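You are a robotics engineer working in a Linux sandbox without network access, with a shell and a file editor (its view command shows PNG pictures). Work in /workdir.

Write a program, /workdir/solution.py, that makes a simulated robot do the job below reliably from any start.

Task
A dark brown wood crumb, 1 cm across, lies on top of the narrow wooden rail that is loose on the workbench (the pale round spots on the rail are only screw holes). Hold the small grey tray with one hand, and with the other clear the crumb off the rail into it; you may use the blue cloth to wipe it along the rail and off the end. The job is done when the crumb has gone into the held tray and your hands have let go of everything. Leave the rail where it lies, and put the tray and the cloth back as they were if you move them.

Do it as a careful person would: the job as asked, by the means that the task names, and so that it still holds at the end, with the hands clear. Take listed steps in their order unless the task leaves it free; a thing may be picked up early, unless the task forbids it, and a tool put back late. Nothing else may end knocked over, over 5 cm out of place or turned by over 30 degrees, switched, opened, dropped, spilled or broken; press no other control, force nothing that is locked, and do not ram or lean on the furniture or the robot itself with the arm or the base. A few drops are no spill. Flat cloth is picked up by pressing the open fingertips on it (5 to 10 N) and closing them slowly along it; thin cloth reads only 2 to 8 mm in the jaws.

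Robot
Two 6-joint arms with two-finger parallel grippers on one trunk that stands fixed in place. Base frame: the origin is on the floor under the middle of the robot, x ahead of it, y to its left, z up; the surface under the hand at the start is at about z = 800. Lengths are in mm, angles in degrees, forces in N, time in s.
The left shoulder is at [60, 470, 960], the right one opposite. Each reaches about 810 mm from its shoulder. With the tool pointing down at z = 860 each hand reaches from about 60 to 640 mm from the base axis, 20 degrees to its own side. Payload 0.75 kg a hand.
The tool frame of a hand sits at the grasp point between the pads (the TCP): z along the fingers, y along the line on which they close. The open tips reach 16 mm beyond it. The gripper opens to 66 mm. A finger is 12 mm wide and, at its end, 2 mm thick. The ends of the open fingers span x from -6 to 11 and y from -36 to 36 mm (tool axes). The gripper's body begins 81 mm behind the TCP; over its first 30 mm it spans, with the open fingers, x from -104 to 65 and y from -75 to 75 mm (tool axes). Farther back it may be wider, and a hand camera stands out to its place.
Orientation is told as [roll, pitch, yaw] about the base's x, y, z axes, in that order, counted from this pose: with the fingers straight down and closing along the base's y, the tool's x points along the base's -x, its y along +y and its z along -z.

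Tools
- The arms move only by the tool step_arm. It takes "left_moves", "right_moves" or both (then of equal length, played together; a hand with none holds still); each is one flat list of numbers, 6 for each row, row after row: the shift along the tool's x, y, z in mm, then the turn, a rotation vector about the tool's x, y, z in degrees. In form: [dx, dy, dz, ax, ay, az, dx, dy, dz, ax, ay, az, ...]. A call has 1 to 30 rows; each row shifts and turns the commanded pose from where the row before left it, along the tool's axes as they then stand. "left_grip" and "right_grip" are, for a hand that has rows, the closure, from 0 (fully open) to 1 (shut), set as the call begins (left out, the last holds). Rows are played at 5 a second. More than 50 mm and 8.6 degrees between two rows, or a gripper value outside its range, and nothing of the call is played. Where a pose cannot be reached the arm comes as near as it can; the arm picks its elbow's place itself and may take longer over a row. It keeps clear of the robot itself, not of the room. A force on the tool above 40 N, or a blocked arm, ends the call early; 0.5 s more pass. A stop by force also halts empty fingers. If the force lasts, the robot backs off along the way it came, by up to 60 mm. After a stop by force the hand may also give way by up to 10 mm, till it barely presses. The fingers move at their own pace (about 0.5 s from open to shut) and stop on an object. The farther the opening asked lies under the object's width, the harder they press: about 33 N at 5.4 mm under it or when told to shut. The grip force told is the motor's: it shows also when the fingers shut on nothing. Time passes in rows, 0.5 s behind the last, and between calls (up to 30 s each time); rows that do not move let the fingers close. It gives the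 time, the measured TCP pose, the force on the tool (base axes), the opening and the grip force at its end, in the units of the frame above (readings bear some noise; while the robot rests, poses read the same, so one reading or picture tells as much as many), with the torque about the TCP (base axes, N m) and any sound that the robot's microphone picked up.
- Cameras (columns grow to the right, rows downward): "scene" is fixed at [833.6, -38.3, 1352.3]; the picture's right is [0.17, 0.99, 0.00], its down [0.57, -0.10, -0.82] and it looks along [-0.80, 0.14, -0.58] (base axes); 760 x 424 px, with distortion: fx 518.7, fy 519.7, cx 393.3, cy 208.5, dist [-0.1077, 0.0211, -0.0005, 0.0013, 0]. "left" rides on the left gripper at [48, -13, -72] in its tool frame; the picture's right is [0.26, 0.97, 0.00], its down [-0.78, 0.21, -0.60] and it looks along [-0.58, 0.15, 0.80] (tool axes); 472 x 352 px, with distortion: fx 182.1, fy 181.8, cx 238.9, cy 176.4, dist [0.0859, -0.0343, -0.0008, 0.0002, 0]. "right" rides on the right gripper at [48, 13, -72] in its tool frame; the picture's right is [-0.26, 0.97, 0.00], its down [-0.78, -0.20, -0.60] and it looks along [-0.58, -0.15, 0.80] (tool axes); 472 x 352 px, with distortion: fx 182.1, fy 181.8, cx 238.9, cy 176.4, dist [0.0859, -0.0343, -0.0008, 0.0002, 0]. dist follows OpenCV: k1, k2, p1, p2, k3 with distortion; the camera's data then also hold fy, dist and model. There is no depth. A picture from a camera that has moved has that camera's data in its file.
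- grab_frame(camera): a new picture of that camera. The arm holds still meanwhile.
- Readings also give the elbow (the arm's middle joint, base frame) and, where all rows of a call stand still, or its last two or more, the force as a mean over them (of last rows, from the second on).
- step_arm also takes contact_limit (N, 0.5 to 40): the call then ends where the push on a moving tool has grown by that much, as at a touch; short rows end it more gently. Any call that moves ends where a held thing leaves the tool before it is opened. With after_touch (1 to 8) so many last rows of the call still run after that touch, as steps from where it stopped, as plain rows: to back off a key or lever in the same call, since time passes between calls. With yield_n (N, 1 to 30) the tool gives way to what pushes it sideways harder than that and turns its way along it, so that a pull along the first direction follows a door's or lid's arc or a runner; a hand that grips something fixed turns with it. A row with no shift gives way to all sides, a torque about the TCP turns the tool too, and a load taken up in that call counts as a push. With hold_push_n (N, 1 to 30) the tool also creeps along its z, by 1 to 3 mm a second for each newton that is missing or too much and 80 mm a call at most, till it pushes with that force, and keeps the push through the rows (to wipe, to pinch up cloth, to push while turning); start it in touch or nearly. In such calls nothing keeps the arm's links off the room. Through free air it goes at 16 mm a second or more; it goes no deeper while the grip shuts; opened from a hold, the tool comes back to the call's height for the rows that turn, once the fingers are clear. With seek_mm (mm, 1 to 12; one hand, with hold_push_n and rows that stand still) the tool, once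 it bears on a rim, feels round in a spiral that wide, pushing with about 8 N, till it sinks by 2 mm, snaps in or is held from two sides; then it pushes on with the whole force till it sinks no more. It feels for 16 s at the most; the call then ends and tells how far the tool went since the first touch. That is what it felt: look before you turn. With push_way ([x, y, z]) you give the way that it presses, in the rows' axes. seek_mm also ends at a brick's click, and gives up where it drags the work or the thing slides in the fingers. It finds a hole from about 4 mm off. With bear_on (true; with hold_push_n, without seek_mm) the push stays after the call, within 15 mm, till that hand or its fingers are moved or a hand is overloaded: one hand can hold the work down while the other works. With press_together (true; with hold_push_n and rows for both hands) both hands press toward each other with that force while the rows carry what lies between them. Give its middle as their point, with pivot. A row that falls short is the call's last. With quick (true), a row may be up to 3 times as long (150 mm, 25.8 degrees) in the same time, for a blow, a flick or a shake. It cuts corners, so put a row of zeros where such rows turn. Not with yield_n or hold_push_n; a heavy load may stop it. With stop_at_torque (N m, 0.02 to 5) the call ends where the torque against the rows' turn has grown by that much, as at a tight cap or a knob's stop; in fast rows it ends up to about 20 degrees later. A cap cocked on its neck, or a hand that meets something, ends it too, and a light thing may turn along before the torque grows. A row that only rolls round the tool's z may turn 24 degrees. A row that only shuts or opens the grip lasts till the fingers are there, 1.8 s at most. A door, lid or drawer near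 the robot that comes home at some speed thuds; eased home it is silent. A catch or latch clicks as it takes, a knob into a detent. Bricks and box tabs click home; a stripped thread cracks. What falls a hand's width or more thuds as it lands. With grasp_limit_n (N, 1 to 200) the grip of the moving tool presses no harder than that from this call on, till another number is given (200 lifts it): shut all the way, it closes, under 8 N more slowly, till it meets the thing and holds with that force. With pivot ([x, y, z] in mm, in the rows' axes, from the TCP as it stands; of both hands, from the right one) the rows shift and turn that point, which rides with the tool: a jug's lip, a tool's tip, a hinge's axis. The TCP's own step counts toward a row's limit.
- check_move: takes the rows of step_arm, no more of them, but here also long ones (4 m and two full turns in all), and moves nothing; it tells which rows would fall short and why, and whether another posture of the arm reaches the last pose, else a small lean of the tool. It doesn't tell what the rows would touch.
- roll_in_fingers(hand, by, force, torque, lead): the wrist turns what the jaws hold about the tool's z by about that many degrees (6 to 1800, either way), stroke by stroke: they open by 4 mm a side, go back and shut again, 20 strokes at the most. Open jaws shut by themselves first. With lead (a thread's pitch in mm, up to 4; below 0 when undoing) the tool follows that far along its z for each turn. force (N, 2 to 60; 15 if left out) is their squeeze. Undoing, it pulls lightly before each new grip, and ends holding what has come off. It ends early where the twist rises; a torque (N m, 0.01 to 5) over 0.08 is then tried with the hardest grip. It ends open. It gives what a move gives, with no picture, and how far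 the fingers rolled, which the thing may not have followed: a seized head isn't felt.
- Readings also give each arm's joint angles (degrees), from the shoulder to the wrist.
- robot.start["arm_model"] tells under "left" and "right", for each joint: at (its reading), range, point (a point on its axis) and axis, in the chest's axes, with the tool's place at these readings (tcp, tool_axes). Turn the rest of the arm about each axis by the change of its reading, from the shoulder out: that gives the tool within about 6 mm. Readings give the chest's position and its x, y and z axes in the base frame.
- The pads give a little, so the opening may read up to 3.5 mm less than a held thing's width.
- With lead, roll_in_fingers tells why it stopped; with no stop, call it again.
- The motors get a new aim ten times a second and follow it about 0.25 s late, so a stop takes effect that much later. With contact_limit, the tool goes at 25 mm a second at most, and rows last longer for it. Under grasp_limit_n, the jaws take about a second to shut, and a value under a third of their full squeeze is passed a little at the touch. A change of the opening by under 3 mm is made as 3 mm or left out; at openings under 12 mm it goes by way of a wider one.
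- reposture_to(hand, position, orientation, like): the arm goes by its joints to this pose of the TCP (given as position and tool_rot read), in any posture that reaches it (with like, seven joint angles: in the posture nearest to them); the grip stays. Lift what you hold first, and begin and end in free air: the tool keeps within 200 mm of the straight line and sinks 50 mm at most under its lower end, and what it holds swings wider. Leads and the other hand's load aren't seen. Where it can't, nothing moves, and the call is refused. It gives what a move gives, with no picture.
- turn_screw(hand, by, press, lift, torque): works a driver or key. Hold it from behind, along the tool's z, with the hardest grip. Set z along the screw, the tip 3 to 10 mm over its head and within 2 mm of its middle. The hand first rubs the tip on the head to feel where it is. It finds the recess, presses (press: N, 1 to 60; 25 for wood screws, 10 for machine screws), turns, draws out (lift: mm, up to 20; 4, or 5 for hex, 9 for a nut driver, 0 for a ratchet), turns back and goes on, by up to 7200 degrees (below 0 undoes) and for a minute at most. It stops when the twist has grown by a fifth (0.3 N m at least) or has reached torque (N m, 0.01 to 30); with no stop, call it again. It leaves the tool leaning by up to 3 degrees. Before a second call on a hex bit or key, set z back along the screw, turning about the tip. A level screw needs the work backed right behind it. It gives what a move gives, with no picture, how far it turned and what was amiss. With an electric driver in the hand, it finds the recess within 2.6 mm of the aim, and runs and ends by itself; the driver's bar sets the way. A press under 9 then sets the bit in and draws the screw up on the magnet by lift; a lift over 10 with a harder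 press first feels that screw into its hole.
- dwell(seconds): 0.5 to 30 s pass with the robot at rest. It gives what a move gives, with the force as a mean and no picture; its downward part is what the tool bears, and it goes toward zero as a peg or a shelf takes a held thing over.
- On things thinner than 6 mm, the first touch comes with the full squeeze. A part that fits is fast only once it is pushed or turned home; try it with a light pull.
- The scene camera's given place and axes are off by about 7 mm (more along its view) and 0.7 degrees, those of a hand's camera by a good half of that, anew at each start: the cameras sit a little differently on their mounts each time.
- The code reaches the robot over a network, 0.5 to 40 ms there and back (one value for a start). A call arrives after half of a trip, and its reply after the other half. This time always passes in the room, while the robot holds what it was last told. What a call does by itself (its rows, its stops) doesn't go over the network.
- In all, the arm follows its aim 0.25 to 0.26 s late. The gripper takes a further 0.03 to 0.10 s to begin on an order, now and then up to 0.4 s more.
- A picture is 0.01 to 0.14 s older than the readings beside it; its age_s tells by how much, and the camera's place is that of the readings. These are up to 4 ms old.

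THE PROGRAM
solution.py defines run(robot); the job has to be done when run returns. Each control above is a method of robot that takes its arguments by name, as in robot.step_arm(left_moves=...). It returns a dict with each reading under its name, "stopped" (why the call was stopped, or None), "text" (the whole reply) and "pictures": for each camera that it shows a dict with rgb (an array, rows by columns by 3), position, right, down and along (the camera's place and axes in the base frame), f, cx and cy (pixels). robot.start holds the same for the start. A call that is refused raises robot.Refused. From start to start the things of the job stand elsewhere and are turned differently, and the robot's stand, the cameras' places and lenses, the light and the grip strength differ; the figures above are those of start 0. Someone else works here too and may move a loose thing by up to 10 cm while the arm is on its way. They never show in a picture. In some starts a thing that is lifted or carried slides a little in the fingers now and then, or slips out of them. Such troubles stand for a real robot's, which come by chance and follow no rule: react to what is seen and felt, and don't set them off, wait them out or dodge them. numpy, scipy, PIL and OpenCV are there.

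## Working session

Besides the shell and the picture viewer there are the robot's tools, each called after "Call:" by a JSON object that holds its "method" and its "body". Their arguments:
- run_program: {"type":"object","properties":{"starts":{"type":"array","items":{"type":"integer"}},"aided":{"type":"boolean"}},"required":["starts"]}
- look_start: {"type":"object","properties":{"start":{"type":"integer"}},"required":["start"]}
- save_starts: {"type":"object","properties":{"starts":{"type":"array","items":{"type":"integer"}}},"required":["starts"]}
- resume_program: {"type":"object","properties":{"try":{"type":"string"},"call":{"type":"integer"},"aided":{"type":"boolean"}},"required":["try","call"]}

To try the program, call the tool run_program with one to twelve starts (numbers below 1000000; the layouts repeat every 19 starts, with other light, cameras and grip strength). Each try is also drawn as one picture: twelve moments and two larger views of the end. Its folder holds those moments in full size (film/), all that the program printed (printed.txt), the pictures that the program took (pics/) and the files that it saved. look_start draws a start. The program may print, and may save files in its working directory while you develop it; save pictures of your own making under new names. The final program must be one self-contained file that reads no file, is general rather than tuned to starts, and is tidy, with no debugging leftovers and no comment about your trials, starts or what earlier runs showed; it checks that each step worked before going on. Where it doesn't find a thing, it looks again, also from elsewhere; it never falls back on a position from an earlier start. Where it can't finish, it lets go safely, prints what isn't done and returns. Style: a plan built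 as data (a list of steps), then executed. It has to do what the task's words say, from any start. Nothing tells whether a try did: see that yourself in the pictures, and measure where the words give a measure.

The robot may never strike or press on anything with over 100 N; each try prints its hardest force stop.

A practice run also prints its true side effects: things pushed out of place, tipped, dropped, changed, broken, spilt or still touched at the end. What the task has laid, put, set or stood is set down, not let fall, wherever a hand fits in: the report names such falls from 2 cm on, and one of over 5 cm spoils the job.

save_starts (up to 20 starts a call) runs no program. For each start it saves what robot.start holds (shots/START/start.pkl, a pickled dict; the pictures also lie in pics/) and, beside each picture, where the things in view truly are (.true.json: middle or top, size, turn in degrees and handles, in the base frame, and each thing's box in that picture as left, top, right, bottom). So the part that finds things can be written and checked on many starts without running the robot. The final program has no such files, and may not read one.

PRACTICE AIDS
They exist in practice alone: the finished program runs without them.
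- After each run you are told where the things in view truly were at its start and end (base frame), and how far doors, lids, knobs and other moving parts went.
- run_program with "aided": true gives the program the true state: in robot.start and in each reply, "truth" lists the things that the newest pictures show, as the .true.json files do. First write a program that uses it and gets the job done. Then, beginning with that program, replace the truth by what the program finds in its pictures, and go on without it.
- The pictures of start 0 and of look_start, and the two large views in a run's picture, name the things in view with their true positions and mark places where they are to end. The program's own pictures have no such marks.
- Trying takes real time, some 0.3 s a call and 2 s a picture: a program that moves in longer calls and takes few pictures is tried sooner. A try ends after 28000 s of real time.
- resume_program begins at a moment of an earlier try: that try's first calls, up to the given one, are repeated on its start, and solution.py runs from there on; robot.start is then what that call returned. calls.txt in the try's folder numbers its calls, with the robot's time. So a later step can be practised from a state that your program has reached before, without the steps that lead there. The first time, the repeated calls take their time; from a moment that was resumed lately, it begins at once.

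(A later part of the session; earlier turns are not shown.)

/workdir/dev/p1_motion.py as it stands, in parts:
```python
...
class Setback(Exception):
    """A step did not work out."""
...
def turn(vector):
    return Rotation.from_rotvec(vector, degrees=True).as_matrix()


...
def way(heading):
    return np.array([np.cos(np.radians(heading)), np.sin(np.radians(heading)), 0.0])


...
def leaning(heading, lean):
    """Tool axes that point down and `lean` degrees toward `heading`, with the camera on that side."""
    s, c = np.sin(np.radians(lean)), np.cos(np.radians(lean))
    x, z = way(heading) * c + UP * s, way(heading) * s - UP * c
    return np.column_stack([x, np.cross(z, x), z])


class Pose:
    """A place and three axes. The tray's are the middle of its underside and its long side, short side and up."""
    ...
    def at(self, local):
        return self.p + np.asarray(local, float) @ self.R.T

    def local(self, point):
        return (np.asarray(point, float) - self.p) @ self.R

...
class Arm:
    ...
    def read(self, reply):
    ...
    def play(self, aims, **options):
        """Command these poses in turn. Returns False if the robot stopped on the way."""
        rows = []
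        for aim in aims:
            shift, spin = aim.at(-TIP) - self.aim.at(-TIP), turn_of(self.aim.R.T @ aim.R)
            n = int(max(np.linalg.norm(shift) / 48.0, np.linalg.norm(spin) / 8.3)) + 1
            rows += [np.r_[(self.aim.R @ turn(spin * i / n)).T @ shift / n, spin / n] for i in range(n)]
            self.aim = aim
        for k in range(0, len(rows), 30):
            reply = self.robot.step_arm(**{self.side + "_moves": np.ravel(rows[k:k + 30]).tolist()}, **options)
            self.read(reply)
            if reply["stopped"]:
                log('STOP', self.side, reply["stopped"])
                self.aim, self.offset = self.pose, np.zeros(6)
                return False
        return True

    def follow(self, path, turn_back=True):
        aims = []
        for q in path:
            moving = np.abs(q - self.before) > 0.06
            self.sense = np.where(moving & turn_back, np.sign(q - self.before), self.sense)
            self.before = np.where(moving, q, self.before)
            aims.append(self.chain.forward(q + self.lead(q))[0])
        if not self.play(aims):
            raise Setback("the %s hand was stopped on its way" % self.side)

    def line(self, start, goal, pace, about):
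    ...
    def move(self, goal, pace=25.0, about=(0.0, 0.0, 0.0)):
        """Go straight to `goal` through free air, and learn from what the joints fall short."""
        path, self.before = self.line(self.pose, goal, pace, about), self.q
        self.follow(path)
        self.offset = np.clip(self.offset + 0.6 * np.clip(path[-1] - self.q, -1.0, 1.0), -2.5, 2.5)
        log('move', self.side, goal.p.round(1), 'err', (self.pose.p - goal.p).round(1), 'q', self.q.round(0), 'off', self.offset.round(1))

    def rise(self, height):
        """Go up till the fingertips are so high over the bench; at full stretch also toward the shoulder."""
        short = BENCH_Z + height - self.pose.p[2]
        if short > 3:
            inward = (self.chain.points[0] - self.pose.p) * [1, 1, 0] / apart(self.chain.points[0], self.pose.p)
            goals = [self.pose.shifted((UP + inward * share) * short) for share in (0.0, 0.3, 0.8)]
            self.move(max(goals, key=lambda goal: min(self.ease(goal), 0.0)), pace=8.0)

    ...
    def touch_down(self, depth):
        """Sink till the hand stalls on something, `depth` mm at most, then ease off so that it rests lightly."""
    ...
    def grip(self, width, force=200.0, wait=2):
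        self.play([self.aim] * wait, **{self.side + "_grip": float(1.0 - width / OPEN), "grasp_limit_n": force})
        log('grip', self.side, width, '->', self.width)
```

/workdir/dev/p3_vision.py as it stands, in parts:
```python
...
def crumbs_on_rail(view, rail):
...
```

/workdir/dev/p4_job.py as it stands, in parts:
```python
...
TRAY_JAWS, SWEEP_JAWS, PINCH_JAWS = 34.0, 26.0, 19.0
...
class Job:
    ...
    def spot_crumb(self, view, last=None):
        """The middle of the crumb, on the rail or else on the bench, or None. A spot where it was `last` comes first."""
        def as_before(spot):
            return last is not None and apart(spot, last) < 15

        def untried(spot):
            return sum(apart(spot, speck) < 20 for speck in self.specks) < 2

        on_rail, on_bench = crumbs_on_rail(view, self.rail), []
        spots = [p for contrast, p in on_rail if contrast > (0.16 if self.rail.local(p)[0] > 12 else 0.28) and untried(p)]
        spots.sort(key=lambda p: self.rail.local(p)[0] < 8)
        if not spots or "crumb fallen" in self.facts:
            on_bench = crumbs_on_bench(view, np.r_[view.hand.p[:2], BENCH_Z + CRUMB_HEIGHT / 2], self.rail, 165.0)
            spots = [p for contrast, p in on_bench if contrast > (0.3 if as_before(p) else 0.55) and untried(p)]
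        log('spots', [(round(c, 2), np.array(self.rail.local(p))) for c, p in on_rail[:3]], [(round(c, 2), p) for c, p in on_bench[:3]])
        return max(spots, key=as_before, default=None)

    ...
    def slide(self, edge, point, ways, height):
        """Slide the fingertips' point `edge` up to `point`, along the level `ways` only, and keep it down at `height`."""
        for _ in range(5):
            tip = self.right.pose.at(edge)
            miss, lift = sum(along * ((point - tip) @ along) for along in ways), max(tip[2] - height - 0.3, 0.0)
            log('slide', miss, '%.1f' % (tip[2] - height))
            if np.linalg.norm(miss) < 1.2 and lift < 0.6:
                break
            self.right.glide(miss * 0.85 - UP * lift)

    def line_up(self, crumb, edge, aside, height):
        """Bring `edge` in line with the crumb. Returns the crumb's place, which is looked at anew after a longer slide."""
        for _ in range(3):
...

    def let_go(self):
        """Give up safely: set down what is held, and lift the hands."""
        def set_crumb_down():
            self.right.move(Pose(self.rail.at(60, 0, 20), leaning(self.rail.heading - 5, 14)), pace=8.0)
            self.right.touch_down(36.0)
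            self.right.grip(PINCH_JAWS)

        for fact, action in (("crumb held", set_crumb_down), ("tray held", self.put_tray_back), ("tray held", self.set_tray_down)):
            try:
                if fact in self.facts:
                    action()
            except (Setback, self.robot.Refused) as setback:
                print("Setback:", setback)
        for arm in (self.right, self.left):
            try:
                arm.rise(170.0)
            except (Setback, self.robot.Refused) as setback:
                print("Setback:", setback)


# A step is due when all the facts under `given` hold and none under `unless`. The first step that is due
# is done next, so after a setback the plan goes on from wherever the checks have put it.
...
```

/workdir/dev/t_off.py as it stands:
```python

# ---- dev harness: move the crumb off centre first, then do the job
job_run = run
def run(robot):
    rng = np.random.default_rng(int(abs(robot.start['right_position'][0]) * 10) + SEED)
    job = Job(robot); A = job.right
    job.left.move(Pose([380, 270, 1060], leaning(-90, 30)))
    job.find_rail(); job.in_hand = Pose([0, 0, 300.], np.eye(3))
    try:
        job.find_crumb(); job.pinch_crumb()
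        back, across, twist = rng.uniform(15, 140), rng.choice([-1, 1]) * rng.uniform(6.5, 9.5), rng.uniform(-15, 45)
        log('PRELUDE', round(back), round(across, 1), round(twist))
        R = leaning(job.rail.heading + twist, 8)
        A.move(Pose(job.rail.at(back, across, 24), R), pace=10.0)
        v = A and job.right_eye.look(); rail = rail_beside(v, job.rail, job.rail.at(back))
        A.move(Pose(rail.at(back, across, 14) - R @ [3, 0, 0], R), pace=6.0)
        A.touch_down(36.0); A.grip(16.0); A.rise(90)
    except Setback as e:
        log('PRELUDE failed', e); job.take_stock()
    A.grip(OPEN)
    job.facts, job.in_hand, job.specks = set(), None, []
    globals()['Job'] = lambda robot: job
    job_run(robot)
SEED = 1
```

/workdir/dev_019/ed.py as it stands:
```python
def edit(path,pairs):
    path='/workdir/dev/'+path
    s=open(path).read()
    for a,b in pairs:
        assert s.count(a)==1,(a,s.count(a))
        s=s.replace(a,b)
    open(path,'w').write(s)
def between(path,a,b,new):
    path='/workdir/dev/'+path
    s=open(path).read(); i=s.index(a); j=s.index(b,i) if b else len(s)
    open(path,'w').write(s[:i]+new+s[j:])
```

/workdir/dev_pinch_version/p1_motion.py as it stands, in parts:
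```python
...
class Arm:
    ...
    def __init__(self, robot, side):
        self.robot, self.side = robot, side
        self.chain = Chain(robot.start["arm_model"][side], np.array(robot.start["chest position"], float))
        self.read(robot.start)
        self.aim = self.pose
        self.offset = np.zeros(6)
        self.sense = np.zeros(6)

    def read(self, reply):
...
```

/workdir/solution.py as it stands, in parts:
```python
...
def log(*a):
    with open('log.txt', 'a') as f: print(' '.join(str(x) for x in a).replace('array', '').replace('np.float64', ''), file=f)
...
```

```bash
cd /workdir
python3 - <<'E'
exec(open('/workdir/dev/ed.py').read())
edit('/workdir/dev/p1_motion.py', [
('''        """Command these poses in turn. Returns False if the robot stopped on the way."""''','''        """Command these poses in turn. Returns why the robot stopped on the way, or None."""'''),
('''                self.aim, self.offset = self.pose, np.zeros(6)
                return False
        return True
''','''                self.aim = self.pose
                return reply["stopped"]
        return None
'''),
('''    def follow(self, path, turn_back=True):
        aims = []''','''    def follow(self, path, turn_back=True):
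        """Go through these joint angles. With a nearly straight elbow friction alone can set off a force stop."""
        aims = []'''),
('''        if not self.play(aims):
            raise Setback("the %s hand was stopped on its way" % self.side)
''','''        for _ in range(5):
            stopped = self.play(aims)
            if not stopped:
                return
            if "force" not in stopped or self.q[2] > 42.0:
                break
            aims = aims[np.abs(np.array(path[-len(aims):]) - self.q).sum(1).argmin():]
        self.offset = np.zeros(6)
        raise Setback("the %s hand was stopped on its way" % self.side)
''')])
between('/workdir/dev/p4_job.py', '    def let_go(self):', '# A step is due', '''    def let_go(self):
        """Give up safely: set down what is held, and lift the hands."""
        def set_crumb_down():
            self.right.move(Pose(self.rail.at(60, 0, 20), leaning(self.rail.heading - 5, 14)), pace=8.0)
            self.right.touch_down(36.0)

        def lift(arm):
            arm.grip(max(arm.width, TRAY_JAWS))
            arm.rise(170.0)

        for fact, action in (("crumb held", set_crumb_down), (None, lambda: lift(self.right)), ("tray held", self.put_tray_back),
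                             ("tray held", self.release_tray), (None, lambda: lift(self.left))):
            try:
                if fact is None or fact in self.facts:
                    action()
            except (Setback, self.robot.Refused) as setback:
                print("Setback:", setback)


''')
E
sed -n '/def let_go/,/^Step = /p' dev/p4_job.py; grep -nE 'STEP|SETBACK|STOP|pinch choice|PRELUDE|TOUCH|^spots|^inside' runs/026_start3/log.txt | cut -c1-230 | head -80
```

```text
    def let_go(self):
        """Give up safely: set down what is held, and lift the hands."""
        def set_crumb_down():
            self.right.move(Pose(self.rail.at(60, 0, 20), leaning(self.rail.heading - 5, 14)), pace=8.0)
            self.right.touch_down(36.0)
            self.right.grip(PINCH_JAWS)

        for fact, action in (("crumb held", set_crumb_down), ("tray held", self.put_tray_back), ("tray held", self.set_tray_down)):
            try:
                if fact in self.facts:
                    action()
            except (Setback, self.robot.Refused) as setback:
                print("Setback:", setback)
        for arm in (self.right, self.left):
            try:
                arm.rise(170.0)
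            except (Setback, self.robot.Refused) as setback:
                print("Setback:", setback)


# A step is due when all the facts under `given` hold and none under `unless`. The first step that is due
# is done next, so after a setback the plan goes on from wherever the checks have put it.
Step = namedtuple("Step", "name action given unless tries")
10:spots [(0.2, ([52.8, -1.4])), (0.07, ([203.6,   6.8])), (0.07, ([155.2, -14. ]))] []
15:spots [(0.24, ([52. , -1.8])), (0.07, ([87.9,  7.5])), (0.05, ([2.3, 5.7]))] []
43:PRELUDE 105 -8.9 4
59:STEP find the rail
65:STEP find the tray
73:STEP take hold of the tray
92:STEP bring the tray to the rail
100:SETBACK the tray has slid in the fingers
101:STEP set the slid tray down
117:STEP find the tray
126:STEP take hold of the tray
145:STEP bring the tray to the rail
153:STEP find the crumb
157:spots [(0.21, ([104.4, -13.5])), (0.07, ([89.7,  7.1])), (0.06, ([199.3,   6.1]))] []
158:STEP hold the tray against the rail's end
197:STEP sweep the crumb into the tray
202:spots [(0.14, ([96.5, -5. ])), (0.08, ([171.6, -10.8])), (0.08, ([193.4, -10.7]))] [(0.21, ([433.7,  42.3, 802.5])), (0.11, ([445.6,  39. , 802.5])), (0.08, ([452. , -14.2, 802.5]))]
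203:SETBACK the crumb is not where it was seen
207:STEP find the crumb
212:spots [(0.21, ([102.6, -12.6])), (0.08, ([200.9,   6.7])), (0.07, ([88.3,  7.5]))] []
213:STEP sweep the crumb into the tray
218:spots [(0.15, ([96.7, -8.3])), (0.08, ([203.4, -10.7])), (0.07, ([156.9, -10.7]))] [(0.23, ([434. ,  42. , 802.5])), (0.11, ([450. ,  33.9, 802.5])), (0.1, ([493.8, -48.4, 802.5]))]
219:SETBACK the crumb is not where it was seen
223:STEP find the crumb
228:spots [(0.23, ([103.5, -13.4])), (0.08, ([87.7,  7.6])), (0.07, ([200.5,   6.7]))] [(0.21, ([440. ,  29.3, 802.5])), (0.13, ([424.2,  33.5, 802.5])), (0.1, ([489. ,  -2. , 802.5]))]
232:spots [(0.25, ([107.4,  -9.1])), (0.12, ([ 12.2, -14.4])), (0.07, ([92. , 10.6]))] [(0.22, ([452.1,  26.6, 802.5])), (0.18, ([433.1,  33. , 802.5])), (0.15, ([520.3,  25.2, 802.5]))]
236:spots [(0.36, ([104. , -13.4])), (0.07, ([157.8,  -1.6])), (0.07, ([261.9,   5.5]))] [(0.1, ([563.3, -78.3, 802.5])), (0.08, ([499.4,   3.1, 802.5])), (0.07, ([ 501.1, -282.2,  802.5]))]
237:SETBACK the crumb is neither on the rail nor in the tray
241:STEP bring the tray to the rail
250:STEP find the crumb
254:spots [(0.25, ([104.7, -13.5])), (0.07, ([254. ,   5.1])), (0.07, ([91.5,  7.3]))] [(0.23, ([481.9,  36.7, 802.5])), (0.09, ([482.2, -54.9, 802.5])), (0.08, ([478. , -71.3, 802.5]))]
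258:spots [(0.27, ([108.1,  -9.3])), (0.08, ([174.5, -10.8])), (0.07, ([149.8, -11. ]))] [(0.19, ([419.6, 102.1, 802.5])), (0.13, ([494.9,  41.7, 802.5])), (0.09, ([476.9,  83.6, 802.5]))]
262:spots [(0.39, ([105.9, -13.4])), (0.08, ([86.3,  6.9])), (0.08, ([208.4,   6.8]))] [(0.12, ([ 489.3, -165.9,  802.5])), (0.1, ([564. , -78.1, 802.5])), (0.1, ([ 501.8, -283.5,  802.5]))]
266:spots [(0.15, ([89.1,  8.7])), (0.06, ([247.4,   6.7])), (0.06, ([199.9,   8.6]))] [(0.12, ([450.1,  23.6, 802.5])), (0.1, ([492.3,  26.8, 802.5])), (0.1, ([463.9,  30.5, 802.5]))]
270:spots [(0.35, ([106.1, -13.9])), (0.08, ([91.6,  7.5])), (0.07, ([204. ,   6.6]))] [(0.29, ([483.6,  26.1, 802.5])), (0.13, ([436.7,  42.9, 802.5])), (0.09, ([551.5, -74.3, 802.5]))]
274:spots [(0.32, ([105.5,  -9.6])), (0.08, ([90.7,  9.1])), (0.08, ([ 18.3, -10.6]))] [(0.24, ([456.1,  29. , 802.5])), (0.21, ([467.6,  29. , 802.5])), (0.09, ([443.1,   3.7, 802.5]))]
278:spots [(0.53, ([109.1,  -9.3])), (0.08, ([177.2, -10.4])), (0.07, ([91.9, 10.2]))] [(0.42, ([ 267.6, -266.2,  802.5])), (0.12, ([464. ,  -8.1, 802.5])), (0.1, ([ 457.9, -104.8,  802.5]))]
282:spots [(0.07, ([264.8,   5.2])), (0.07, ([384.2,   7.7])), (0.06, ([279. ,   4.5]))] [(0.1, ([ 482.9, -307.9,  802.5])), (0.1, ([ 492.3, -234.4,  802.5])), (0.08, ([ 509.9, -285.8,  802.5]))]
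283:SETBACK the crumb is not to be seen
287:STEP move the tray out of the way
292:STEP find the crumb
296:spots [(0.22, ([104.3, -13.5])), (0.08, ([89.5,  7.3])), (0.07, ([170.5, -14.3]))] []
297:STEP bring the tray to the rail
304:STEP hold the tray against the rail's end
336:STEP sweep the crumb into the tray
341:spots [(0.5, ([103.9,  -8.6])), (0.07, ([171.6, -10.9])), (0.07, ([210.1, -10.7]))] []
356:TOUCH [ 2.7 15.   1.2] steer 36 back 103.9 across -9.8
373:TOUCH [-3.2  1.9  0.2] steer 36 back 98.1 across -7.2
387:TOUCH [1.  4.6 0.6] steer 36 back 94.6 across -6.9
402:STEP sweep the crumb into the tray
407:spots [(0.42, ([82.2, -4.1])), (0.14, ([7.2, 3.6])), (0.1, ([191.6, -11.2]))] []
428:TOUCH [-4.7  7.2  1.2] steer 28 back 82.2 across -5.9
438:TOUCH [-3.   3.4  0.7] steer 28 back 75.9 across -3.4
450:TOUCH [-3.3  3.4  1. ] steer 28 back 69.2 across 0.3
452:STEP sweep the crumb into the tray
457:spots [(0.3, ([74.9,  3.2])), (0.24, ([ 18.1, -14.1])), (0.09, ([94. ,  9.9]))] []
472:TOUCH [-1.6  9.5  1.2] steer -7 back 74.9 across 0.5
486:TOUCH [1.2 8.  0.5] steer -7 back 57.4 across -1.7
496:TOUCH [ 0.5 10.7  0.3] steer -7 back 37.4 across -4.2
498:STEP sweep the crumb into the tray
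503:spots [(0.34, ([35.1, -1.1])), (0.23, ([ 13.5, -14.1])), (0.07, ([91.4,  9.7]))] []
518:TOUCH [-2.8  4.8  1.2] steer 0 back 35.1 across -4.3
530:TOUCH [-0.3  9.6  0.4] steer 0 back 16.5 across -3.8
541:inside [(2.01, ([  0.8, -32.2]), 0.04), (0.25, ([56.4, -5.1]), 0.56), (0.2, ([ 55.4, -41.6]), 0.54)]
542:STEP put the tray back
563:STEP see that the crumb is still in the tray
569:inside [(1.25, ([ -4. , -29.3]), 0.08), (0.35, ([-61.5,  32.5]), 0.54), (0.3, ([-60.8, -41. ]), 0.53)]
570:STEP clear the handsTraceback (most recent call last):
  File "<stdin>", line 2, in <module>
  File "<string>", line 3, in edit
FileNotFoundError: [Errno 2] No such file or directory: '/workdir/dev//workdir/dev/p1_motion.py'
```

```bash
cd /workdir; cat dev/ed.py; python3 - <<'E'
exec(open('/workdir/dev/ed.py').read())
edit('p1_motion.py', [
('''        """Command these poses in turn. Returns False if the robot stopped on the way."""''','''        """Command these poses in turn. Returns why the robot stopped on the way, or None."""'''),
('''                self.aim, self.offset = self.pose, np.zeros(6)
                return False
        return True
''','''                self.aim = self.pose
                return reply["stopped"]
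        return None
'''),
('''    def follow(self, path, turn_back=True):
        aims = []''','''    def follow(self, path, turn_back=True):
        """Go through these joint angles. With a nearly straight elbow, friction alone can set off a force stop."""
        aims = []'''),
('''        if not self.play(aims):
            raise Setback("the %s hand was stopped on its way" % self.side)
''','''        for _ in range(5):
            stopped = self.play(aims)
            if not stopped:
                return
            if "force" not in stopped or self.q[2] > 42.0:
                break
            aims = aims[np.abs(np.array(path[-len(aims):]) - self.q).sum(1).argmin():]
        self.offset = np.zeros(6)
        raise Setback("the %s hand was stopped on its way" % self.side)
''')])
between('p4_job.py', '    def let_go(self):', '# A step is due', '''    def let_go(self):
        """Give up safely: set down what is held, and lift the hands."""
        def set_crumb_down():
            self.right.move(Pose(self.rail.at(60, 0, 20), leaning(self.rail.heading - 5, 14)), pace=8.0)
            self.right.touch_down(36.0)

        def lift(arm):
            arm.grip(max(arm.width, TRAY_JAWS))
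            arm.rise(170.0)

        for fact, action in (("crumb held", set_crumb_down), (None, lambda: lift(self.right)), ("tray held", self.put_tray_back),
                             ("tray held", self.release_tray), (None, lambda: lift(self.left))):
            try:
                if fact is None or fact in self.facts:
                    action()
            except (Setback, self.robot.Refused) as setback:
                print("Setback:", setback)


''')
edit('p4_job.py', [
('''        on_rail, on_bench = crumbs_on_rail(view, self.rail), []
        spots = [p for contrast, p in on_rail if contrast > (0.16 if self.rail.local(p)[0] > 12 else 0.28) and untried(p)]
''','''        def faintest(spot):
            return 0.28 if self.rail.local(spot)[0] < 12 else 0.12 if as_before(spot) else 0.16

        on_rail = crumbs_on_rail(view, self.rail)
        log('spots on rail', [(round(c, 2), np.array(self.rail.local(p))) for c, p in on_rail[:3]])
        spots = [p for contrast, p in on_rail if contrast > faintest(p) and untried(p)]
'''),
('''            spots = [p for contrast, p in on_bench if contrast > (0.3 if as_before(p) else 0.55) and untried(p)]
        log('spots', [(round(c, 2), np.array(self.rail.local(p))) for c, p in on_rail[:3]], [(round(c, 2), p) for c, p in on_bench[:3]])
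''','''            log('spots on bench', [(round(c, 2), p) for c, p in on_bench[:3]])
            spots = [p for contrast, p in on_bench if contrast > (0.3 if as_before(p) else 0.55) and untried(p)]
''')])
E
sed -n '/def let_go/,/^Step = /p' dev/p4_job.py | head -30; cat dev/p[0-4]*.py dev/t_off.py > solution.py
```

```text
def edit(path,pairs):
    path='/workdir/dev/'+path
    s=open(path).read()
    for a,b in pairs:
        assert s.count(a)==1,(a,s.count(a))
        s=s.replace(a,b)
    open(path,'w').write(s)
def between(path,a,b,new):
    path='/workdir/dev/'+path
    s=open(path).read(); i=s.index(a); j=s.index(b,i) if b else len(s)
    open(path,'w').write(s[:i]+new+s[j:])
    def let_go(self):
        """Give up safely: set down what is held, and lift the hands."""
        def set_crumb_down():
            self.right.move(Pose(self.rail.at(60, 0, 20), leaning(self.rail.heading - 5, 14)), pace=8.0)
            self.right.touch_down(36.0)

        def lift(arm):
            arm.grip(max(arm.width, TRAY_JAWS))
            arm.rise(170.0)

        for fact, action in (("crumb held", set_crumb_down), (None, lambda: lift(self.right)), ("tray held", self.put_tray_back),
                             ("tray held", self.release_tray), (None, lambda: lift(self.left))):
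            try:
                if fact is None or fact in self.facts:
                    action()
            except (Setback, self.robot.Refused) as setback:
                print("Setback:", setback)


# A step is due when all the facts under `given` hold and none under `unless`. The first step that is due
# is done next, so after a setback the plan goes on from wherever the checks have put it.
Step = namedtuple("Step", "name action given unless tries")
```

Call:
{"method": "run_program", "body": {"starts": [10], "aided": true}}

```text
start 10: the program ran to its end; ended at 481 s after 534 calls; force stops 55, the hardest at 40 N; side effects: none; picture: runs/028_start10/film.png
truly, at the start (base frame, mm): screw tray middle [504.0, 97.0, 816.0], turned 3.0 degrees; aft toe rail middle [470.0, -300.0, 819.0], turned 90.0 degrees; microfibre cloth middle [499.0, 401.0, 803.0], its own corners [[686.0, 256.0, 804.0], [643.0, 577.0, 803.0], [323.0, 540.0, 804.0], [365.0, 220.0, 803.0]], 100% lying open
truly, at the end (base frame, mm): screw tray middle [507.0, 95.0, 816.0], turned 3.0 degrees; bung chip middle [464.0, 106.0, 807.0], turned 7.0 degrees; aft toe rail middle [464.0, -298.0, 819.0], turned 92.0 degrees; spare pack release button middle [523.0, -390.0, 825.0], slid to -0.0 (shut 0.0, open 4.0); flat pry bar middle [675.0, -131.0, 812.0], turned 90.0 degrees; microfibre cloth middle [499.0, 401.0, 803.0], its own corners [[686.0, 256.0, 804.0], [643.0, 577.0, 803.0], [323.0, 540.0, 804.0], [365.0, 220.0, 803.0]], 100% lying open; battery pack middle [580.0, -390.0, 822.0], turned 180.0 degrees; toe rail screw middle [738.0, 293.0, 807.0], turned 90.0 degrees; toe rail screw middle [738.0, 62.0, 807.0], turned 90.0 degrees; long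 screwdriver middle [795.0, 19.0, 813.0], turned -92.0 degrees; forward toe rail middle [738.0, -352.0, 819.0], turned 90.0 degrees; sanding block middle [805.0, 310.0, 815.0], turned 92.0 degrees; battery charger middle [610.0, -535.0, 824.0], turned 90.0 degrees
truly, parts that move: spare pack release button slides from 0 (shut) to 4 (open) mm: -0 at the start, -0 to -0 on the way, -0 at the end
Setback (find the crumb): the crumb is not to be seen
Setback (sweep the crumb into the tray): the crumb has moved
Setback (sweep the crumb into the tray): the right hand does not reach [476.  31. 837.]
Setback (sweep the crumb into the tray): the right hand does not reach [485.  26. 823.]
Setback (sweep the crumb into the tray): the crumb is not where it was seen
Setback (sweep the crumb into the tray): the right hand does not reach [460.  28. 811.]
Setback (sweep the crumb into the tray): the right hand does not reach [476.   6. 833.]
Setback (sweep the crumb into the tray): the right hand does not reach [461.  27. 816.]
Setback (sweep the crumb into the tray): the right hand does not reach [477.   6. 825.]
Setback (sweep the crumb into the tray): the right hand does not reach [460.  26. 811.]
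Setback (sweep the crumb into the tray): the right hand does not reach [459.  28. 831.]
Setback (sweep the crumb into the tray): the right hand does not reach [460.  25. 811.]
Setback (sweep the crumb into the tray): the crumb is not where it was seen
Setback (find the crumb): the crumb is neither on the rail nor in the tray
Done: the crumb is in the tray, and the tray is back in its place.
```

```bash
cd /workdir; grep -nE 'STEP|SETBACK|pinch choice|PRELUDE|TOUCH|^spots|^inside|PINCH|^LOOK.*right' runs/028_start10/log.txt | awk '/LOOK/{c=$0; sub(/.*chip/,"chip",c); if(c==p) next; p=c} {print}' | cut -c1-200 | sed -n 1,150p
```

```text
3:LOOK 1 right  tray [504, 97, 816] 3 0
5:LOOK 2 right  tray [504, 97, 816] 3 0 chip [470, -30, 840] 90 0
10:spots on rail [(0.2, ([48.8,  0.5])), (0.09, ([ 71.2, -13. ])), (0.08, ([5. , 6.8]))]
15:spots on rail [(0.28, ([88.6,  1.2])), (0.27, ([43.1,  0.2])), (0.12, ([ 52., -12.]))]
52:LOOK 7 right  tray [504, 97, 816] 3 0 chip [467, -29, 840] 91 0
53:PINCH 0.1 miss [ 0.4 -0.2  1.5] 
57:PRELUDE failed the fingers have missed the crumb
59:STEP find the rail
61:LOOK 8 right  tray [504, 97, 816] 3 0
63:LOOK 9 right  tray [504, 97, 816] 3 0 chip [460, 111, 807] 16 91
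65:STEP find the tray
73:STEP take hold of the tray
92:STEP bring the tray to the rail
100:STEP find the crumb
102:LOOK 17 right  tray [463, 110, 830] -2 1 chip [420, 127, 820] 10 91
104:spots on rail [(0.07, ([196.4,   7.6])), (0.06, ([150.1, -12.9])), (0.06, ([ 16.3, -11.3]))]
105:spots on bench [(0.12, ([445.1, -33.1, 802.5])), (0.07, ([480. , -66.2, 802.5])), (0.07, ([487. ,  22.3, 802.5]))]
107:LOOK 18 right  tray [463, 110, 830] -2 1
109:spots on rail [(0.08, ([123.3, -12.6])), (0.08, ([ 23.3, -11.8])), (0.08, ([148.7, -12.8]))]
110:spots on bench [(0.1, ([441. , -34.9, 802.5])), (0.09, ([524.7,  55.4, 802.5])), (0.07, ([481.6,   7.2, 802.5]))]
112:LOOK 19 right  tray [464, 110, 830] -2 1
114:spots on rail [(0.13, ([46.4, -2.9])), (0.07, ([122. , -11.2])), (0.07, ([254.2,   6.3]))]
115:spots on bench [(0.11, ([553.1, -89.4, 802.5])), (0.1, ([ 508.4, -295. ,  802.5])), (0.09, ([442.4, -49. , 802.5]))]
117:LOOK 20 right  tray [464, 109, 830] -2 1 chip [420, 127, 821] 10 90
119:spots on rail [(0.07, ([253.7,   6.8])), (0.06, ([195.1,   9.3])), (0.05, ([226.1,   7.6]))]
120:spots on bench [(0.1, ([460.9,  34. , 802.5])), (0.07, ([448. , -98.3, 802.5])), (0.07, ([448.2, -53.2, 802.5]))]
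122:LOOK 21 right  tray [464, 109, 830] -2 1 chip [420, 126, 821] 10 90
124:spots on rail [(0.07, ([ 36.7, -14. ])), (0.06, ([113.9, -14.3])), (0.06, ([79.1,  8.2]))]
125:spots on bench [(0.19, ([492.7,  12.8, 802.5])), (0.11, ([559.3, -78.6, 802.5])), (0.1, ([488.6,  25.6, 802.5]))]
127:LOOK 22 right  tray [464, 109, 830] -2 1 chip [420, 126, 821] 9 90
129:spots on rail [(0.1, ([ 68.1, -12.5])), (0.09, ([5.7, 7.3])), (0.08, ([ 31.6, -11.8]))]
130:spots on bench [(0.13, ([469. ,  32.7, 802.5])), (0.13, ([462.2,  33. , 802.5])), (0.11, ([440.7, -22.6, 802.5]))]
132:LOOK 23 right  tray [464, 109, 830] -2 1
134:spots on rail [(0.08, ([168.7, -10.3])), (0.08, ([115.7,  -8.2])), (0.07, ([343.7,   7.5]))]
135:spots on bench [(0.12, ([446.2, -20.9, 802.5])), (0.11, ([445.2,  -9.8, 802.5])), (0.08, ([ 448.7, -126.5,  802.5]))]
137:LOOK 24 right  tray [464, 109, 830] -2 1
139:spots on rail [(0.1, ([137. ,  -4.6])), (0.07, ([198.1, -11.1])), (0.06, ([340.5, -13.7]))]
140:spots on bench [(0.11, ([ 550.7, -104.8,  802.5])), (0.1, ([ 454.1, -318.5,  802.5])), (0.08, ([ 478.7, -316.3,  802.5]))]
141:SETBACK the crumb is not to be seen
145:STEP move the tray out of the way
150:STEP find the crumb
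152:LOOK 27 right  tray [465, 192, 834] -2 1
154:spots on rail [(0.08, ([288.2,   3.4])), (0.07, ([197.1,   7.7])), (0.06, ([227.7,   6.5]))]
155:spots on bench [(0.13, ([444.5, -31.2, 802.5])), (0.1, ([487.8,  18.3, 802.5])), (0.09, ([474.5,  32.4, 802.5]))]
157:LOOK 28 right  tray [465, 192, 834] -2 1
159:spots on rail [(0.09, ([119.9, -12.5])), (0.08, ([148.1, -12.6])), (0.08, ([176.8, -13.4]))]
160:spots on bench [(0.18, ([470.1,  36.4, 802.5])), (0.11, ([480.8,  24.7, 802.5])), (0.1, ([441.1, -35.4, 802.5]))]
162:LOOK 29 right  tray [465, 192, 834] -2 1
164:spots on rail [(0.11, ([46., -3.])), (0.06, ([322.8,   5.2])), (0.06, ([ 84.5, -10.9]))]
165:spots on bench [(0.11, ([442.5, -48.7, 802.5])), (0.11, ([553.4, -88.9, 802.5])), (0.1, ([ 508.9, -295.1,  802.5]))]
167:LOOK 30 right  tray [465, 192, 835] -2 1
169:spots on rail [(0.17, ([81.4,  6.1])), (0.09, ([198.4, -11.6])), (0.07, ([253.9,  10.1]))]
170:STEP bring the tray to the rail
177:STEP hold the tray against the rail's end
179:LOOK 32 right  tray [448, 109, 832] 1 1 chip [404, 123, 823] 12 91
184:LOOK 33 right  tray [460, 88, 834] -1 5 chip [416, 106, 826] 10 96
199:LOOK 34 right  tray [463, 83, 819] -1 4 chip [419, 100, 811] 10 95
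204:LOOK 35 right  tray [463, 74, 820] -1 5 chip [419, 92, 812] 10 96
212:STEP sweep the crumb into the tray
215:LOOK 37 right  tray [463, 69, 820] -1 5
217:spots on rail [(0.39, ([ 15.4, -14.1])), (0.11, ([113.4, -10.6])), (0.07, ([82.1,  9.8]))]
218:SETBACK the crumb has moved
222:STEP sweep the crumb into the tray
225:LOOK 39 right  tray [463, 69, 820] -1 5 chip [419, 85, 812] 10 96
227:spots on rail [(0.22, ([ 12.3, -14.2])), (0.07, ([77.9,  8.3])), (0.07, ([ 36. , -11.3]))]
230:LOOK 40 right  tray [463, 69, 820] -1 5 chip [419, 85, 812] 9 96
248:LOOK 41 right  tray [463, 69, 820] -1 5 chip [420, 85, 812] 9 96
251:TOUCH [18.1 18.   1.2] steer 18 back 12.3 across -20.9
265:SETBACK the right hand does not reach [476.  31. 837.]
269:STEP sweep the crumb into the tray
276:spots on rail [(0.37, ([ 11.4, -13.7])), (0.08, ([76.6,  8.3])), (0.08, ([ 29.3, -10.9]))]
297:LOOK 47 right  tray [464, 69, 820] -1 5 chip [420, 85, 812] 8 96
300:TOUCH [19.  17.5  1.2] steer 18 back 11.4 across -22.3
306:LOOK 48 right  tray [464, 69, 820] -1 5 chip [421, 85, 812] 8 96
331:TOUCH [ 7.1  1.7 12.8] steer 18 back 4.7 across -20.6
341:SETBACK the right hand does not reach [485.  26. 823.]
345:STEP sweep the crumb into the tray
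355:spots on rail [(0.28, ([ 10.5, -14.1])), (0.08, ([ 33.1, -11.4])), (0.08, ([78. ,  8.4]))]
356:spots on bench [(0.53, ([414.8,  25.8, 802.5])), (0.11, ([437.8, -28.7, 802.5])), (0.1, ([437.5,  16.8, 802.5]))]
357:SETBACK the crumb is not where it was seen
361:STEP find the crumb
369:inside [(0.31, ([-58.6, -41.3]), 0.61), (0.27, ([-60.2,  -3.9]), 0.6), (0.09, ([-60.1, -18.2]), 0.62)]
372:inside [(0.94, ([-42.6,  15.7]), 0.45), (0.35, ([-59.4, -29.8]), 0.68), (0.32, ([  9.7, -42.1]), 0.31)]
373:spots on rail [(0.08, ([194.4,   7.6])), (0.08, ([ 10.4, -14.3])), (0.07, ([80.4,  8.8]))]
374:spots on bench [(0.33, ([426.5,  21.2, 802.5])), (0.27, ([437.4,  18.1, 802.5])), (0.11, ([482.2, -20.5, 802.5]))]
378:spots on rail [(0.26, ([ 15.1, -14.1])), (0.09, ([138.6, -12.6])), (0.07, ([193.1, -13.7]))]
379:STEP sweep the crumb into the tray
384:spots on rail [(0.26, ([ 14.3, -14.1])), (0.08, ([76.5,  8.1])), (0.07, ([86.4, -4.2]))]
406:LOOK 60 right  tray [464, 69, 820] -1 5 chip [421, 85, 811] 7 96
409:TOUCH [12.2 18.3  1.2] steer 27 back 14.3 across -17.7
446:SETBACK the right hand does not reach [460.  28. 811.]
450:STEP sweep the crumb into the tray
460:spots on rail [(0.21, ([ 12.6, -13.2])), (0.08, ([77.2,  8.4])), (0.06, ([87.3, -4.2]))]
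485:TOUCH [ 7.6 17.6  1.2] steer 27 back 12.6 across -16.3
499:SETBACK the right hand does not reach [476.   6. 833.]
503:STEP sweep the crumb into the tray
511:spots on rail [(0.21, ([ 13.8, -14.1])), (0.08, ([77.8,  8.2])), (0.06, ([87.6, -4.2]))]
532:LOOK 73 right  tray [464, 69, 820] -1 4 chip [421, 85, 811] 6 95
535:TOUCH [ 8.1 17.9  1.2] steer 27 back 13.8 across -16.2
543:LOOK 74 right  tray [464, 69, 820] -1 4 chip [421, 85, 811] 7 95
555:LOOK 75 right  tray [464, 69, 820] -1 4 chip [421, 85, 811] 6 95
561:SETBACK the right hand does not reach [461.  27. 816.]
565:STEP sweep the crumb into the tray
573:spots on rail [(0.31, ([ 13.1, -14.1])), (0.08, ([76.5,  8.2])), (0.07, ([ 29.8, -11.7]))]
598:TOUCH [11.6 19.1  1.2] steer 27 back 13.1 across -16.2
604:LOOK 81 right  tray [464, 69, 820] -1 4 chip [422, 85, 811] 6 95
617:SETBACK the right hand does not reach [477.   6. 825.]
621:STEP sweep the crumb into the tray
629:spots on rail [(0.24, ([ 13.6, -14.1])), (0.07, ([76.7,  8.1])), (0.07, ([ 31.6, -12.6]))]
651:LOOK 85 right  tray [465, 69, 820] -1 4 chip [422, 84, 811] 6 95
654:TOUCH [ 8.7 18.8  1.2] steer 27 back 13.6 across -16.7
662:LOOK 86 right  tray [465, 69, 820] -1 4 chip [422, 84, 811] 5 95
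677:SETBACK the right hand does not reach [460.  26. 811.]
681:STEP sweep the crumb into the tray
687:spots on rail [(0.23, ([ 13., -14.])), (0.07, ([77. ,  7.9])), (0.06, ([87.3, -4.1]))]
709:LOOK 91 right  tray [465, 69, 819] -1 4 chip [423, 84, 811] 4 95
712:TOUCH [10.8 18.   1.2] steer 27 back 13.0 across -16.1
733:SETBACK the right hand does not reach [459.  28. 831.]
737:STEP sweep the crumb into the tray
745:spots on rail [(0.25, ([ 14.9, -14.1])), (0.07, ([76.3,  8. ])), (0.06, ([86.8, -4.2]))]
769:TOUCH [15.  22.7  1.2] steer 27 back 14.9 across -16.3
795:SETBACK the right hand does not reach [460.  25. 811.]
799:STEP sweep the crumb into the tray
808:spots on rail [(0.13, ([ 10. , -13.6])), (0.09, ([ 32.1, -11.6])), (0.08, ([77.3,  8.2]))]
809:spots on bench [(0.5, ([419.4,  25.5, 802.5])), (0.14, ([433.9,  16.8, 802.5])), (0.1, ([436.8, -32.5, 802.5]))]
810:SETBACK the crumb is not where it was seen
814:STEP find the crumb
817:LOOK 104 right  tray [465, 69, 819] -1 4 chip [423, 84, 811] 3 95
822:inside [(0.29, ([-59. , -41.6]), 0.62), (0.25, ([-60.4,  -4.3]), 0.63), (0.08, ([-49.9,   1.2]), 0.66)]
825:inside [(0.8, ([-42. ,  14.4]), 0.36), (0.3, ([  4.1, -40.9]), 0.26), (0.29, ([59. , 39.2]), 0.61)]
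826:spots on rail [(0.17, ([  8.6, -14.2])), (0.07, ([194.8,   7.8])), (0.07, ([ 65. , -12.4]))]
827:spots on bench [(0.27, ([427.5,  22.5, 802.5])), (0.18, ([504.7,  19.4, 802.5])), (0.11, ([479.1, -19.7, 802.5]))]
831:spots on rail [(0.22, ([ 14.5, -14.2])), (0.08, ([190.9, -13.7])), (0.07, ([136.9, -12.5]))]
832:spots on bench [(0.34, ([415.4,  18.2, 802.5])), (0.15, ([493.9,  15.8, 802.5])), (0.12, ([475.6,  -7.6, 802.5]))]
834:LOOK 107 right  tray [465, 69, 819] -1 4
836:spots on rail [(0.12, ([48.2, -3.1])), (0.08, ([166.3, -11.5])), (0.08, ([256. , -14.1]))]
837:spots on bench [(0.57, ([417.4,   2.3, 802.5])), (0.3, ([431.7,  -3.6, 802.5])), (0.11, ([552.4, -89.8, 802.5]))]
838:SETBACK the crumb is neither on the rail nor in the tray
842:STEP bring the tray to the rail
851:STEP find the crumb
853:LOOK 110 right  tray [446, 110, 828] -1 2 chip [404, 124, 819] 3 90
858:inside [(0.32, ([-57.8, -42. ]), 0.62), (0.31, ([-59.5,  -5.2]), 0.64), (0.06, ([-46.4,   2.7]), 0.67)]
860:inside [(1.06, ([-40.7,  10.8]), 0.37), (0.34, ([-50.6,  32.5]), 0.48), (0.17, ([ 59.1, -21.1]), 0.58)]
861:spots on rail [(0.08, ([195.6,   7.8])), (0.07, ([164.6, -12.8])), (0.07, ([253.7,   6.3]))]
862:spots on bench [(0.1, ([477.3,   9.4, 802.5])), (0.08, ([466.9,  33.7, 802.5])), (0.08, ([472. , -69.1, 802.5]))]
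864:LOOK 112 right  tray [447, 109, 829] -1 2
866:spots on rail [(0.06, ([251.1,   5.8])), (0.06, ([192.4,   7.5])), (0.06, ([80.8,  8.4]))]
867:spots on bench [(0.08, ([ 474.8, -100.2,  802.5])), (0.07, ([443.3, -62. , 802.5])), (0.06, ([469.7, -63.8, 802.5]))]
869:LOOK 113 right  tray [447, 109, 829] -1 2
871:spots on rail [(0.14, ([45.8, -2.9])), (0.09, ([259.6, -14.1])), (0.08, ([49.6, -9.7]))]
```

```bash
cd /workdir; cat dev/env.py dev/crop.py; python3 - <<'E'
import re,glob,numpy as np
rows=[]
for f in sorted(glob.glob('/workdir/runs/0[12]*_start*/log.txt')):
    n=int(f.split('/')[-2][:3])
    if n<15: continue
    last=None; step=''; chip=None
    for l in open(f):
        if l.startswith('STEP'): step=l[5:].strip()
        if l.startswith('LOOK'):
            last=l
        if l.startswith('inside') and last:
            m=re.search(r'tray \[(.*?)\] (-?\d+)',last); c=re.search(r'chip \[(.*?)\]',last)
            sp=re.findall(r'\(([\d.]+), \(\[(.*?)\]\), (-?[\d.]+)\)',l)
            if not m: continue
            t=np.array(eval('['+m.group(1)+']')); 
            inside=None
            if c:
                cp=np.array(eval('['+c.group(1)+']')); d=cp-t; a=np.radians(int(m.group(2))); loc=np.array([d[0]*np.cos(a)+d[1]*np.sin(a), -d[0]*np.sin(a)+d[1]*np.cos(a)])
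                inside=abs(loc[0])<66 and abs(loc[1])<46 and -16<d[2]<5
            for k,(cn,pos,b) in enumerate(sp):
                pos=np.array([float(x) for x in pos.split(',')])
                real=bool(inside) and min(np.abs(np.abs(pos)-np.abs(loc)).max(),99)<10
                rows.append((real,float(cn),float(b),f.split('/')[-2],last.split()[1],last.split()[2],step[:8],pos))
print('FALSE'); 
for r in sorted([r for r in rows if not r[0]],key=lambda r:-r[1])[:25]: print(r[1:])
print('TRUE')
for r in sorted([r for r in rows if r[0]],key=lambda r:r[1])[:25]: print(r[1:])
E
```

```text
import sys, glob, json, os
for f in ('p0_debug','p1_motion','p2_camera','p3_vision','p4_job'): exec(open(f'/workdir/dev/{f}.py').read())
def start_view(s, side):
    d=pickle.load(open(f'/workdir/shots/{s}/start.pkl','rb'))
    v=View(d['pictures'][side])
    if side=='scene': return v,None,None
    R=Rotation.from_euler('xyz',d[side+'_tool_rot'],degrees=True).as_matrix()@np.diag([-1.,1,-1])
    return v,np.array(d[side+'_position'])+R@TIP,R
def truth(s):
    T={}
    for c in ['scene','left','right']:
        for t in json.load(open(f'/workdir/shots/{s}/pics/000_{c}.true.json'))['things']: T[t['name']]=t
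    return T
def tile(ims,cols,path='/tmp/a.png'):
    h=max(i.shape[0] for i in ims); w=max(i.shape[1] for i in ims)
    W=np.zeros((h*((len(ims)+cols-1)//cols),w*cols,3),np.uint8)
    for k,i in enumerate(ims):
        if i.ndim==2: i=np.dstack([i]*3)
        W[h*(k//cols):h*(k//cols)+i.shape[0],w*(k%cols):w*(k%cols)+i.shape[1]]=np.clip(i,0,255)
    cv2.imwrite(path,W[...,::-1])

def log(*a): LOG.append(a)
LOG=[]
def keep(*a): pass
class Fake:
    def __init__(s,start): s.start=start; s.q=[]
    def grab_frame(s,camera): return {'pictures':{camera:s.q.pop()}}
def rig(s):
    rb=Fake(pickle.load(open(f'/workdir/shots/{s}/start.pkl','rb')))
    return {h:HandCamera(Arm(rb,h)) for h in('left','right')}
def feed(cam,d):
    cam.arm.robot.q.append(d['pic']); cam.arm.width=d['width']; return cam.look()
def show(v,pts=(),sc=1,crop=None,mask=True):
    im=cv2.resize(np.clip(v.rgb*1.3,0,255),None,fx=sc,fy=sc,interpolation=cv2.INTER_CUBIC).clip(0,255).astype(np.uint8)
    if mask: cv2.drawContours(im,cv2.findContours(cv2.resize(v.free,None,fx=sc,fy=sc,interpolation=0),cv2.RETR_LIST,cv2.CHAIN_APPROX_NONE)[0],-1,(0,255,255),1)
    for P,col,r in pts:
        for u in v.project(np.atleast_2d(P)):
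            cv2.circle(im,tuple(np.round(((u+.5)*sc-.5)*16).astype(int).tolist()),max(r*16,8),col,1,cv2.LINE_AA,4)
    if crop: im=im[int(crop[1]*sc):int(crop[3]*sc),int(crop[0]*sc):int(crop[2]*sc)]
    return im
def load(*runs): return sum((pickle.load(open(f'/tmp/set_{r}.pkl','rb')) for r in runs),[])
def view_of(e):
    v=View(e['pic']); v.origin=e['origin']; v.free=np.unpackbits(e['free'])[:v.free.size].reshape(v.free.shape); v.hand=Pose(*e['hand']); v.width=e['width']; return v
# crop.py out cols scale x0 y0 x1 y1 gain files...
import sys,pickle,cv2,numpy as np
out,cols,sc=sys.argv[1],int(sys.argv[2]),float(sys.argv[3]); x0,y0,x1,y1=map(int,sys.argv[4:8]); g=float(sys.argv[8])
ims=[]
for f in sys.argv[9:]:
    im=pickle.load(open(f,'rb'))['pic']['rgb'][y0:y1,x0:x1]
    im=cv2.resize(np.clip(im*g,0,255).astype(np.uint8),None,fx=sc,fy=sc,interpolation=cv2.INTER_CUBIC)
    cv2.putText(im,f.split('start')[-1][:-4],(3,12),0,0.4,(255,255,0),1); ims.append(im)
while len(ims)%cols: ims.append(ims[0]*0)
cv2.imwrite(out,np.vstack([np.hstack(ims[i:i+cols]) for i in range(0,len(ims),cols)])[...,::-1])
FALSE
(1.34, 0.07, '017_start15', '40', 'left', 'see that', array([-46.6,   0.8]))
(0.89, 0.45, '026_start18', '35', 'left', 'sweep th', array([40.4, -8.4]))
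(0.66, 0.52, '023_start17', '102', 'left', 'find the', array([ 31.4, -34.4]))
(0.63, 0.47, '023_start17', '49', 'left', 'find the', array([ 30.5, -34. ]))
(0.62, 0.8, '023_start17', '46', 'left', 'find the', array([28.4, 39.5]))
(0.61, 1.02, '023_start17', '25', 'left', 'find the', array([27.3, 39.1]))
(0.61, 0.84, '023_start17', '49', 'left', 'find the', array([28.4, 39.4]))
(0.6, 1.21, '023_start17', '62', 'left', 'find the', array([25.1, 39.6]))
(0.6, 1.11, '023_start17', '70', 'left', 'find the', array([27.4, 39.6]))
(0.6, 1.42, '023_start17', '102', 'left', 'find the', array([25.3, 39.5]))
(0.6, 0.46, '023_start55', '84', 'left', 'find the', array([ 34.7, -33.4]))
(0.59, 0.93, '023_start17', '49', 'left', 'find the', array([25.9, 40.8]))
(0.59, 1.24, '023_start17', '77', 'left', 'find the', array([25.8, 39.7]))
(0.58, 0.84, '023_start17', '29', 'left', 'find the', array([26.7, 39.3]))
(0.58, 0.86, '023_start17', '37', 'left', 'find the', array([27.2, 39.3]))
(0.58, 0.87, '023_start17', '42', 'left', 'find the', array([27.3, 39.3]))
(0.58, 0.65, '023_start17', '66', 'left', 'find the', array([-45.3,  37.5]))
(0.58, 1.12, '023_start17', '99', 'left', 'find the', array([26.5, 39.6]))
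(0.58, 0.9, '023_start55', '44', 'left', 'find the', array([33.1, 34.1]))
(0.57, 1.08, '016_start17', '24', 'left', 'sweep th', array([60.9, 39. ]))
(0.57, 0.85, '023_start17', '21', 'left', 'find the', array([26.8, 39.3]))
(0.57, 0.91, '023_start17', '33', 'left', 'find the', array([27.4, 39.2]))
(0.57, 1.1, '023_start17', '74', 'left', 'find the', array([26. , 39.7]))
(0.56, 0.83, '023_start17', '17', 'left', 'find the', array([26.7, 39.3]))
(0.56, 0.88, '023_start17', '95', 'left', 'find the', array([27.1, 39.6]))
TRUE
(0.24, 0.61, '016_start4', '26', 'left', 'sweep th', array([-48.2,  12.8]))
(0.73, 0.23, '015_start4', '50', 'left', 'see that', array([-48.9,   1.6]))
(0.73, 0.3, '015_start9', '29', 'left', 'see that', array([ 1.2, 33.4]))
(0.8, 0.36, '028_start10', '105', 'left', 'find the', array([-42. ,  14.4]))
(0.8, 0.27, '028_start10', '115', 'left', 'find the', array([-41.3,  10.6]))
(0.87, 0.23, '016_start18', '28', 'left', 'see that', array([-48.5,  10.4]))
(0.92, 0.12, '026_start13', '36', 'left', 'see that', array([  5.5, -30.2]))
(0.94, 0.26, '025_start9', '71', 'left', 'see that', array([ 0.4, 26.7]))
(0.94, 0.45, '028_start10', '56', 'left', 'find the', array([-42.6,  15.7]))
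(0.95, 0.17, '016_start18', '25', 'left', 'sweep th', array([-47.3,  10.5]))
(0.96, 0.08, '015_start4', '47', 'left', 'sweep th', array([-49.4,   2.2]))
(1.0, 0.3, '015_start0', '36', 'left', 'see that', array([-18.1, -23.6]))
(1.01, 0.28, '015_start12', '28', 'left', 'see that', array([-41.3,  11.5]))
(1.01, -0.03, '026_start2', '70', 'left', 'see that', array([ -9.5, -38.9]))
(1.04, 0.24, '015_start13', '29', 'left', 'see that', array([ 1. , -5.7]))
(1.04, 0.22, '026_start7', '34', 'left', 'see that', array([1.8, 9.1]))
(1.06, 0.29, '019_start17', '28', 'left', 'sweep th', array([-59.2,  -6.5]))
(1.06, 0.17, '023_start53', '22', 'left', 'see that', array([12.6, 13.6]))
(1.06, 0.37, '028_start10', '111', 'left', 'find the', array([-40.7,  10.8]))
(1.1, 0.23, '016_start4', '29', 'left', 'see that', array([-45.3,  11.9]))
(1.1, 0.2, '022_start15', '21', 'left', 'see that', array([-25.8,   1.9]))
(1.1, 0.25, '025_start6', '35', 'left', 'see that', array([-11.8,   1.8]))
(1.12, 0.12, '015_start9', '26', 'left', 'sweep th', array([ 0.7, 32.5]))
(1.12, 0.18, '028_start10', '118', 'left', 'see that', array([-42.5,  14. ]))
(1.14, 0.14, '016_start4', '26', 'left', 'sweep th', array([-44.9,  12.8]))
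```

```bash
cd /workdir/runs; python3 ../dev/crop.py /tmp/a.png 3 1.0 0 0 472 352 1.3 028_start10/v056_left.pkl 028_start10/v111_left.pkl 026_start18/v035_left.pkl 028_start10/v037_right.pkl 028_start10/v039_right.pkl 028_start10/v057_right.pkl; grep -A3 'LOOK 35 ' 026_start18/log.txt | cut -c1-200
```

```text
LOOK 35 left  tray [470, 37, 820] -90 3 chip [472, 11, 809] 132 3
held fit 0.73
in hand True width 1.9 [25.9 40.2 12.1] lean 34.8
inside [(1.48, ([-27.8,  -3.8]), 0.12), (0.89, ([40.4, -8.4]), 0.45), (0.18, ([12.2, 38.9]), 0.59)]
```

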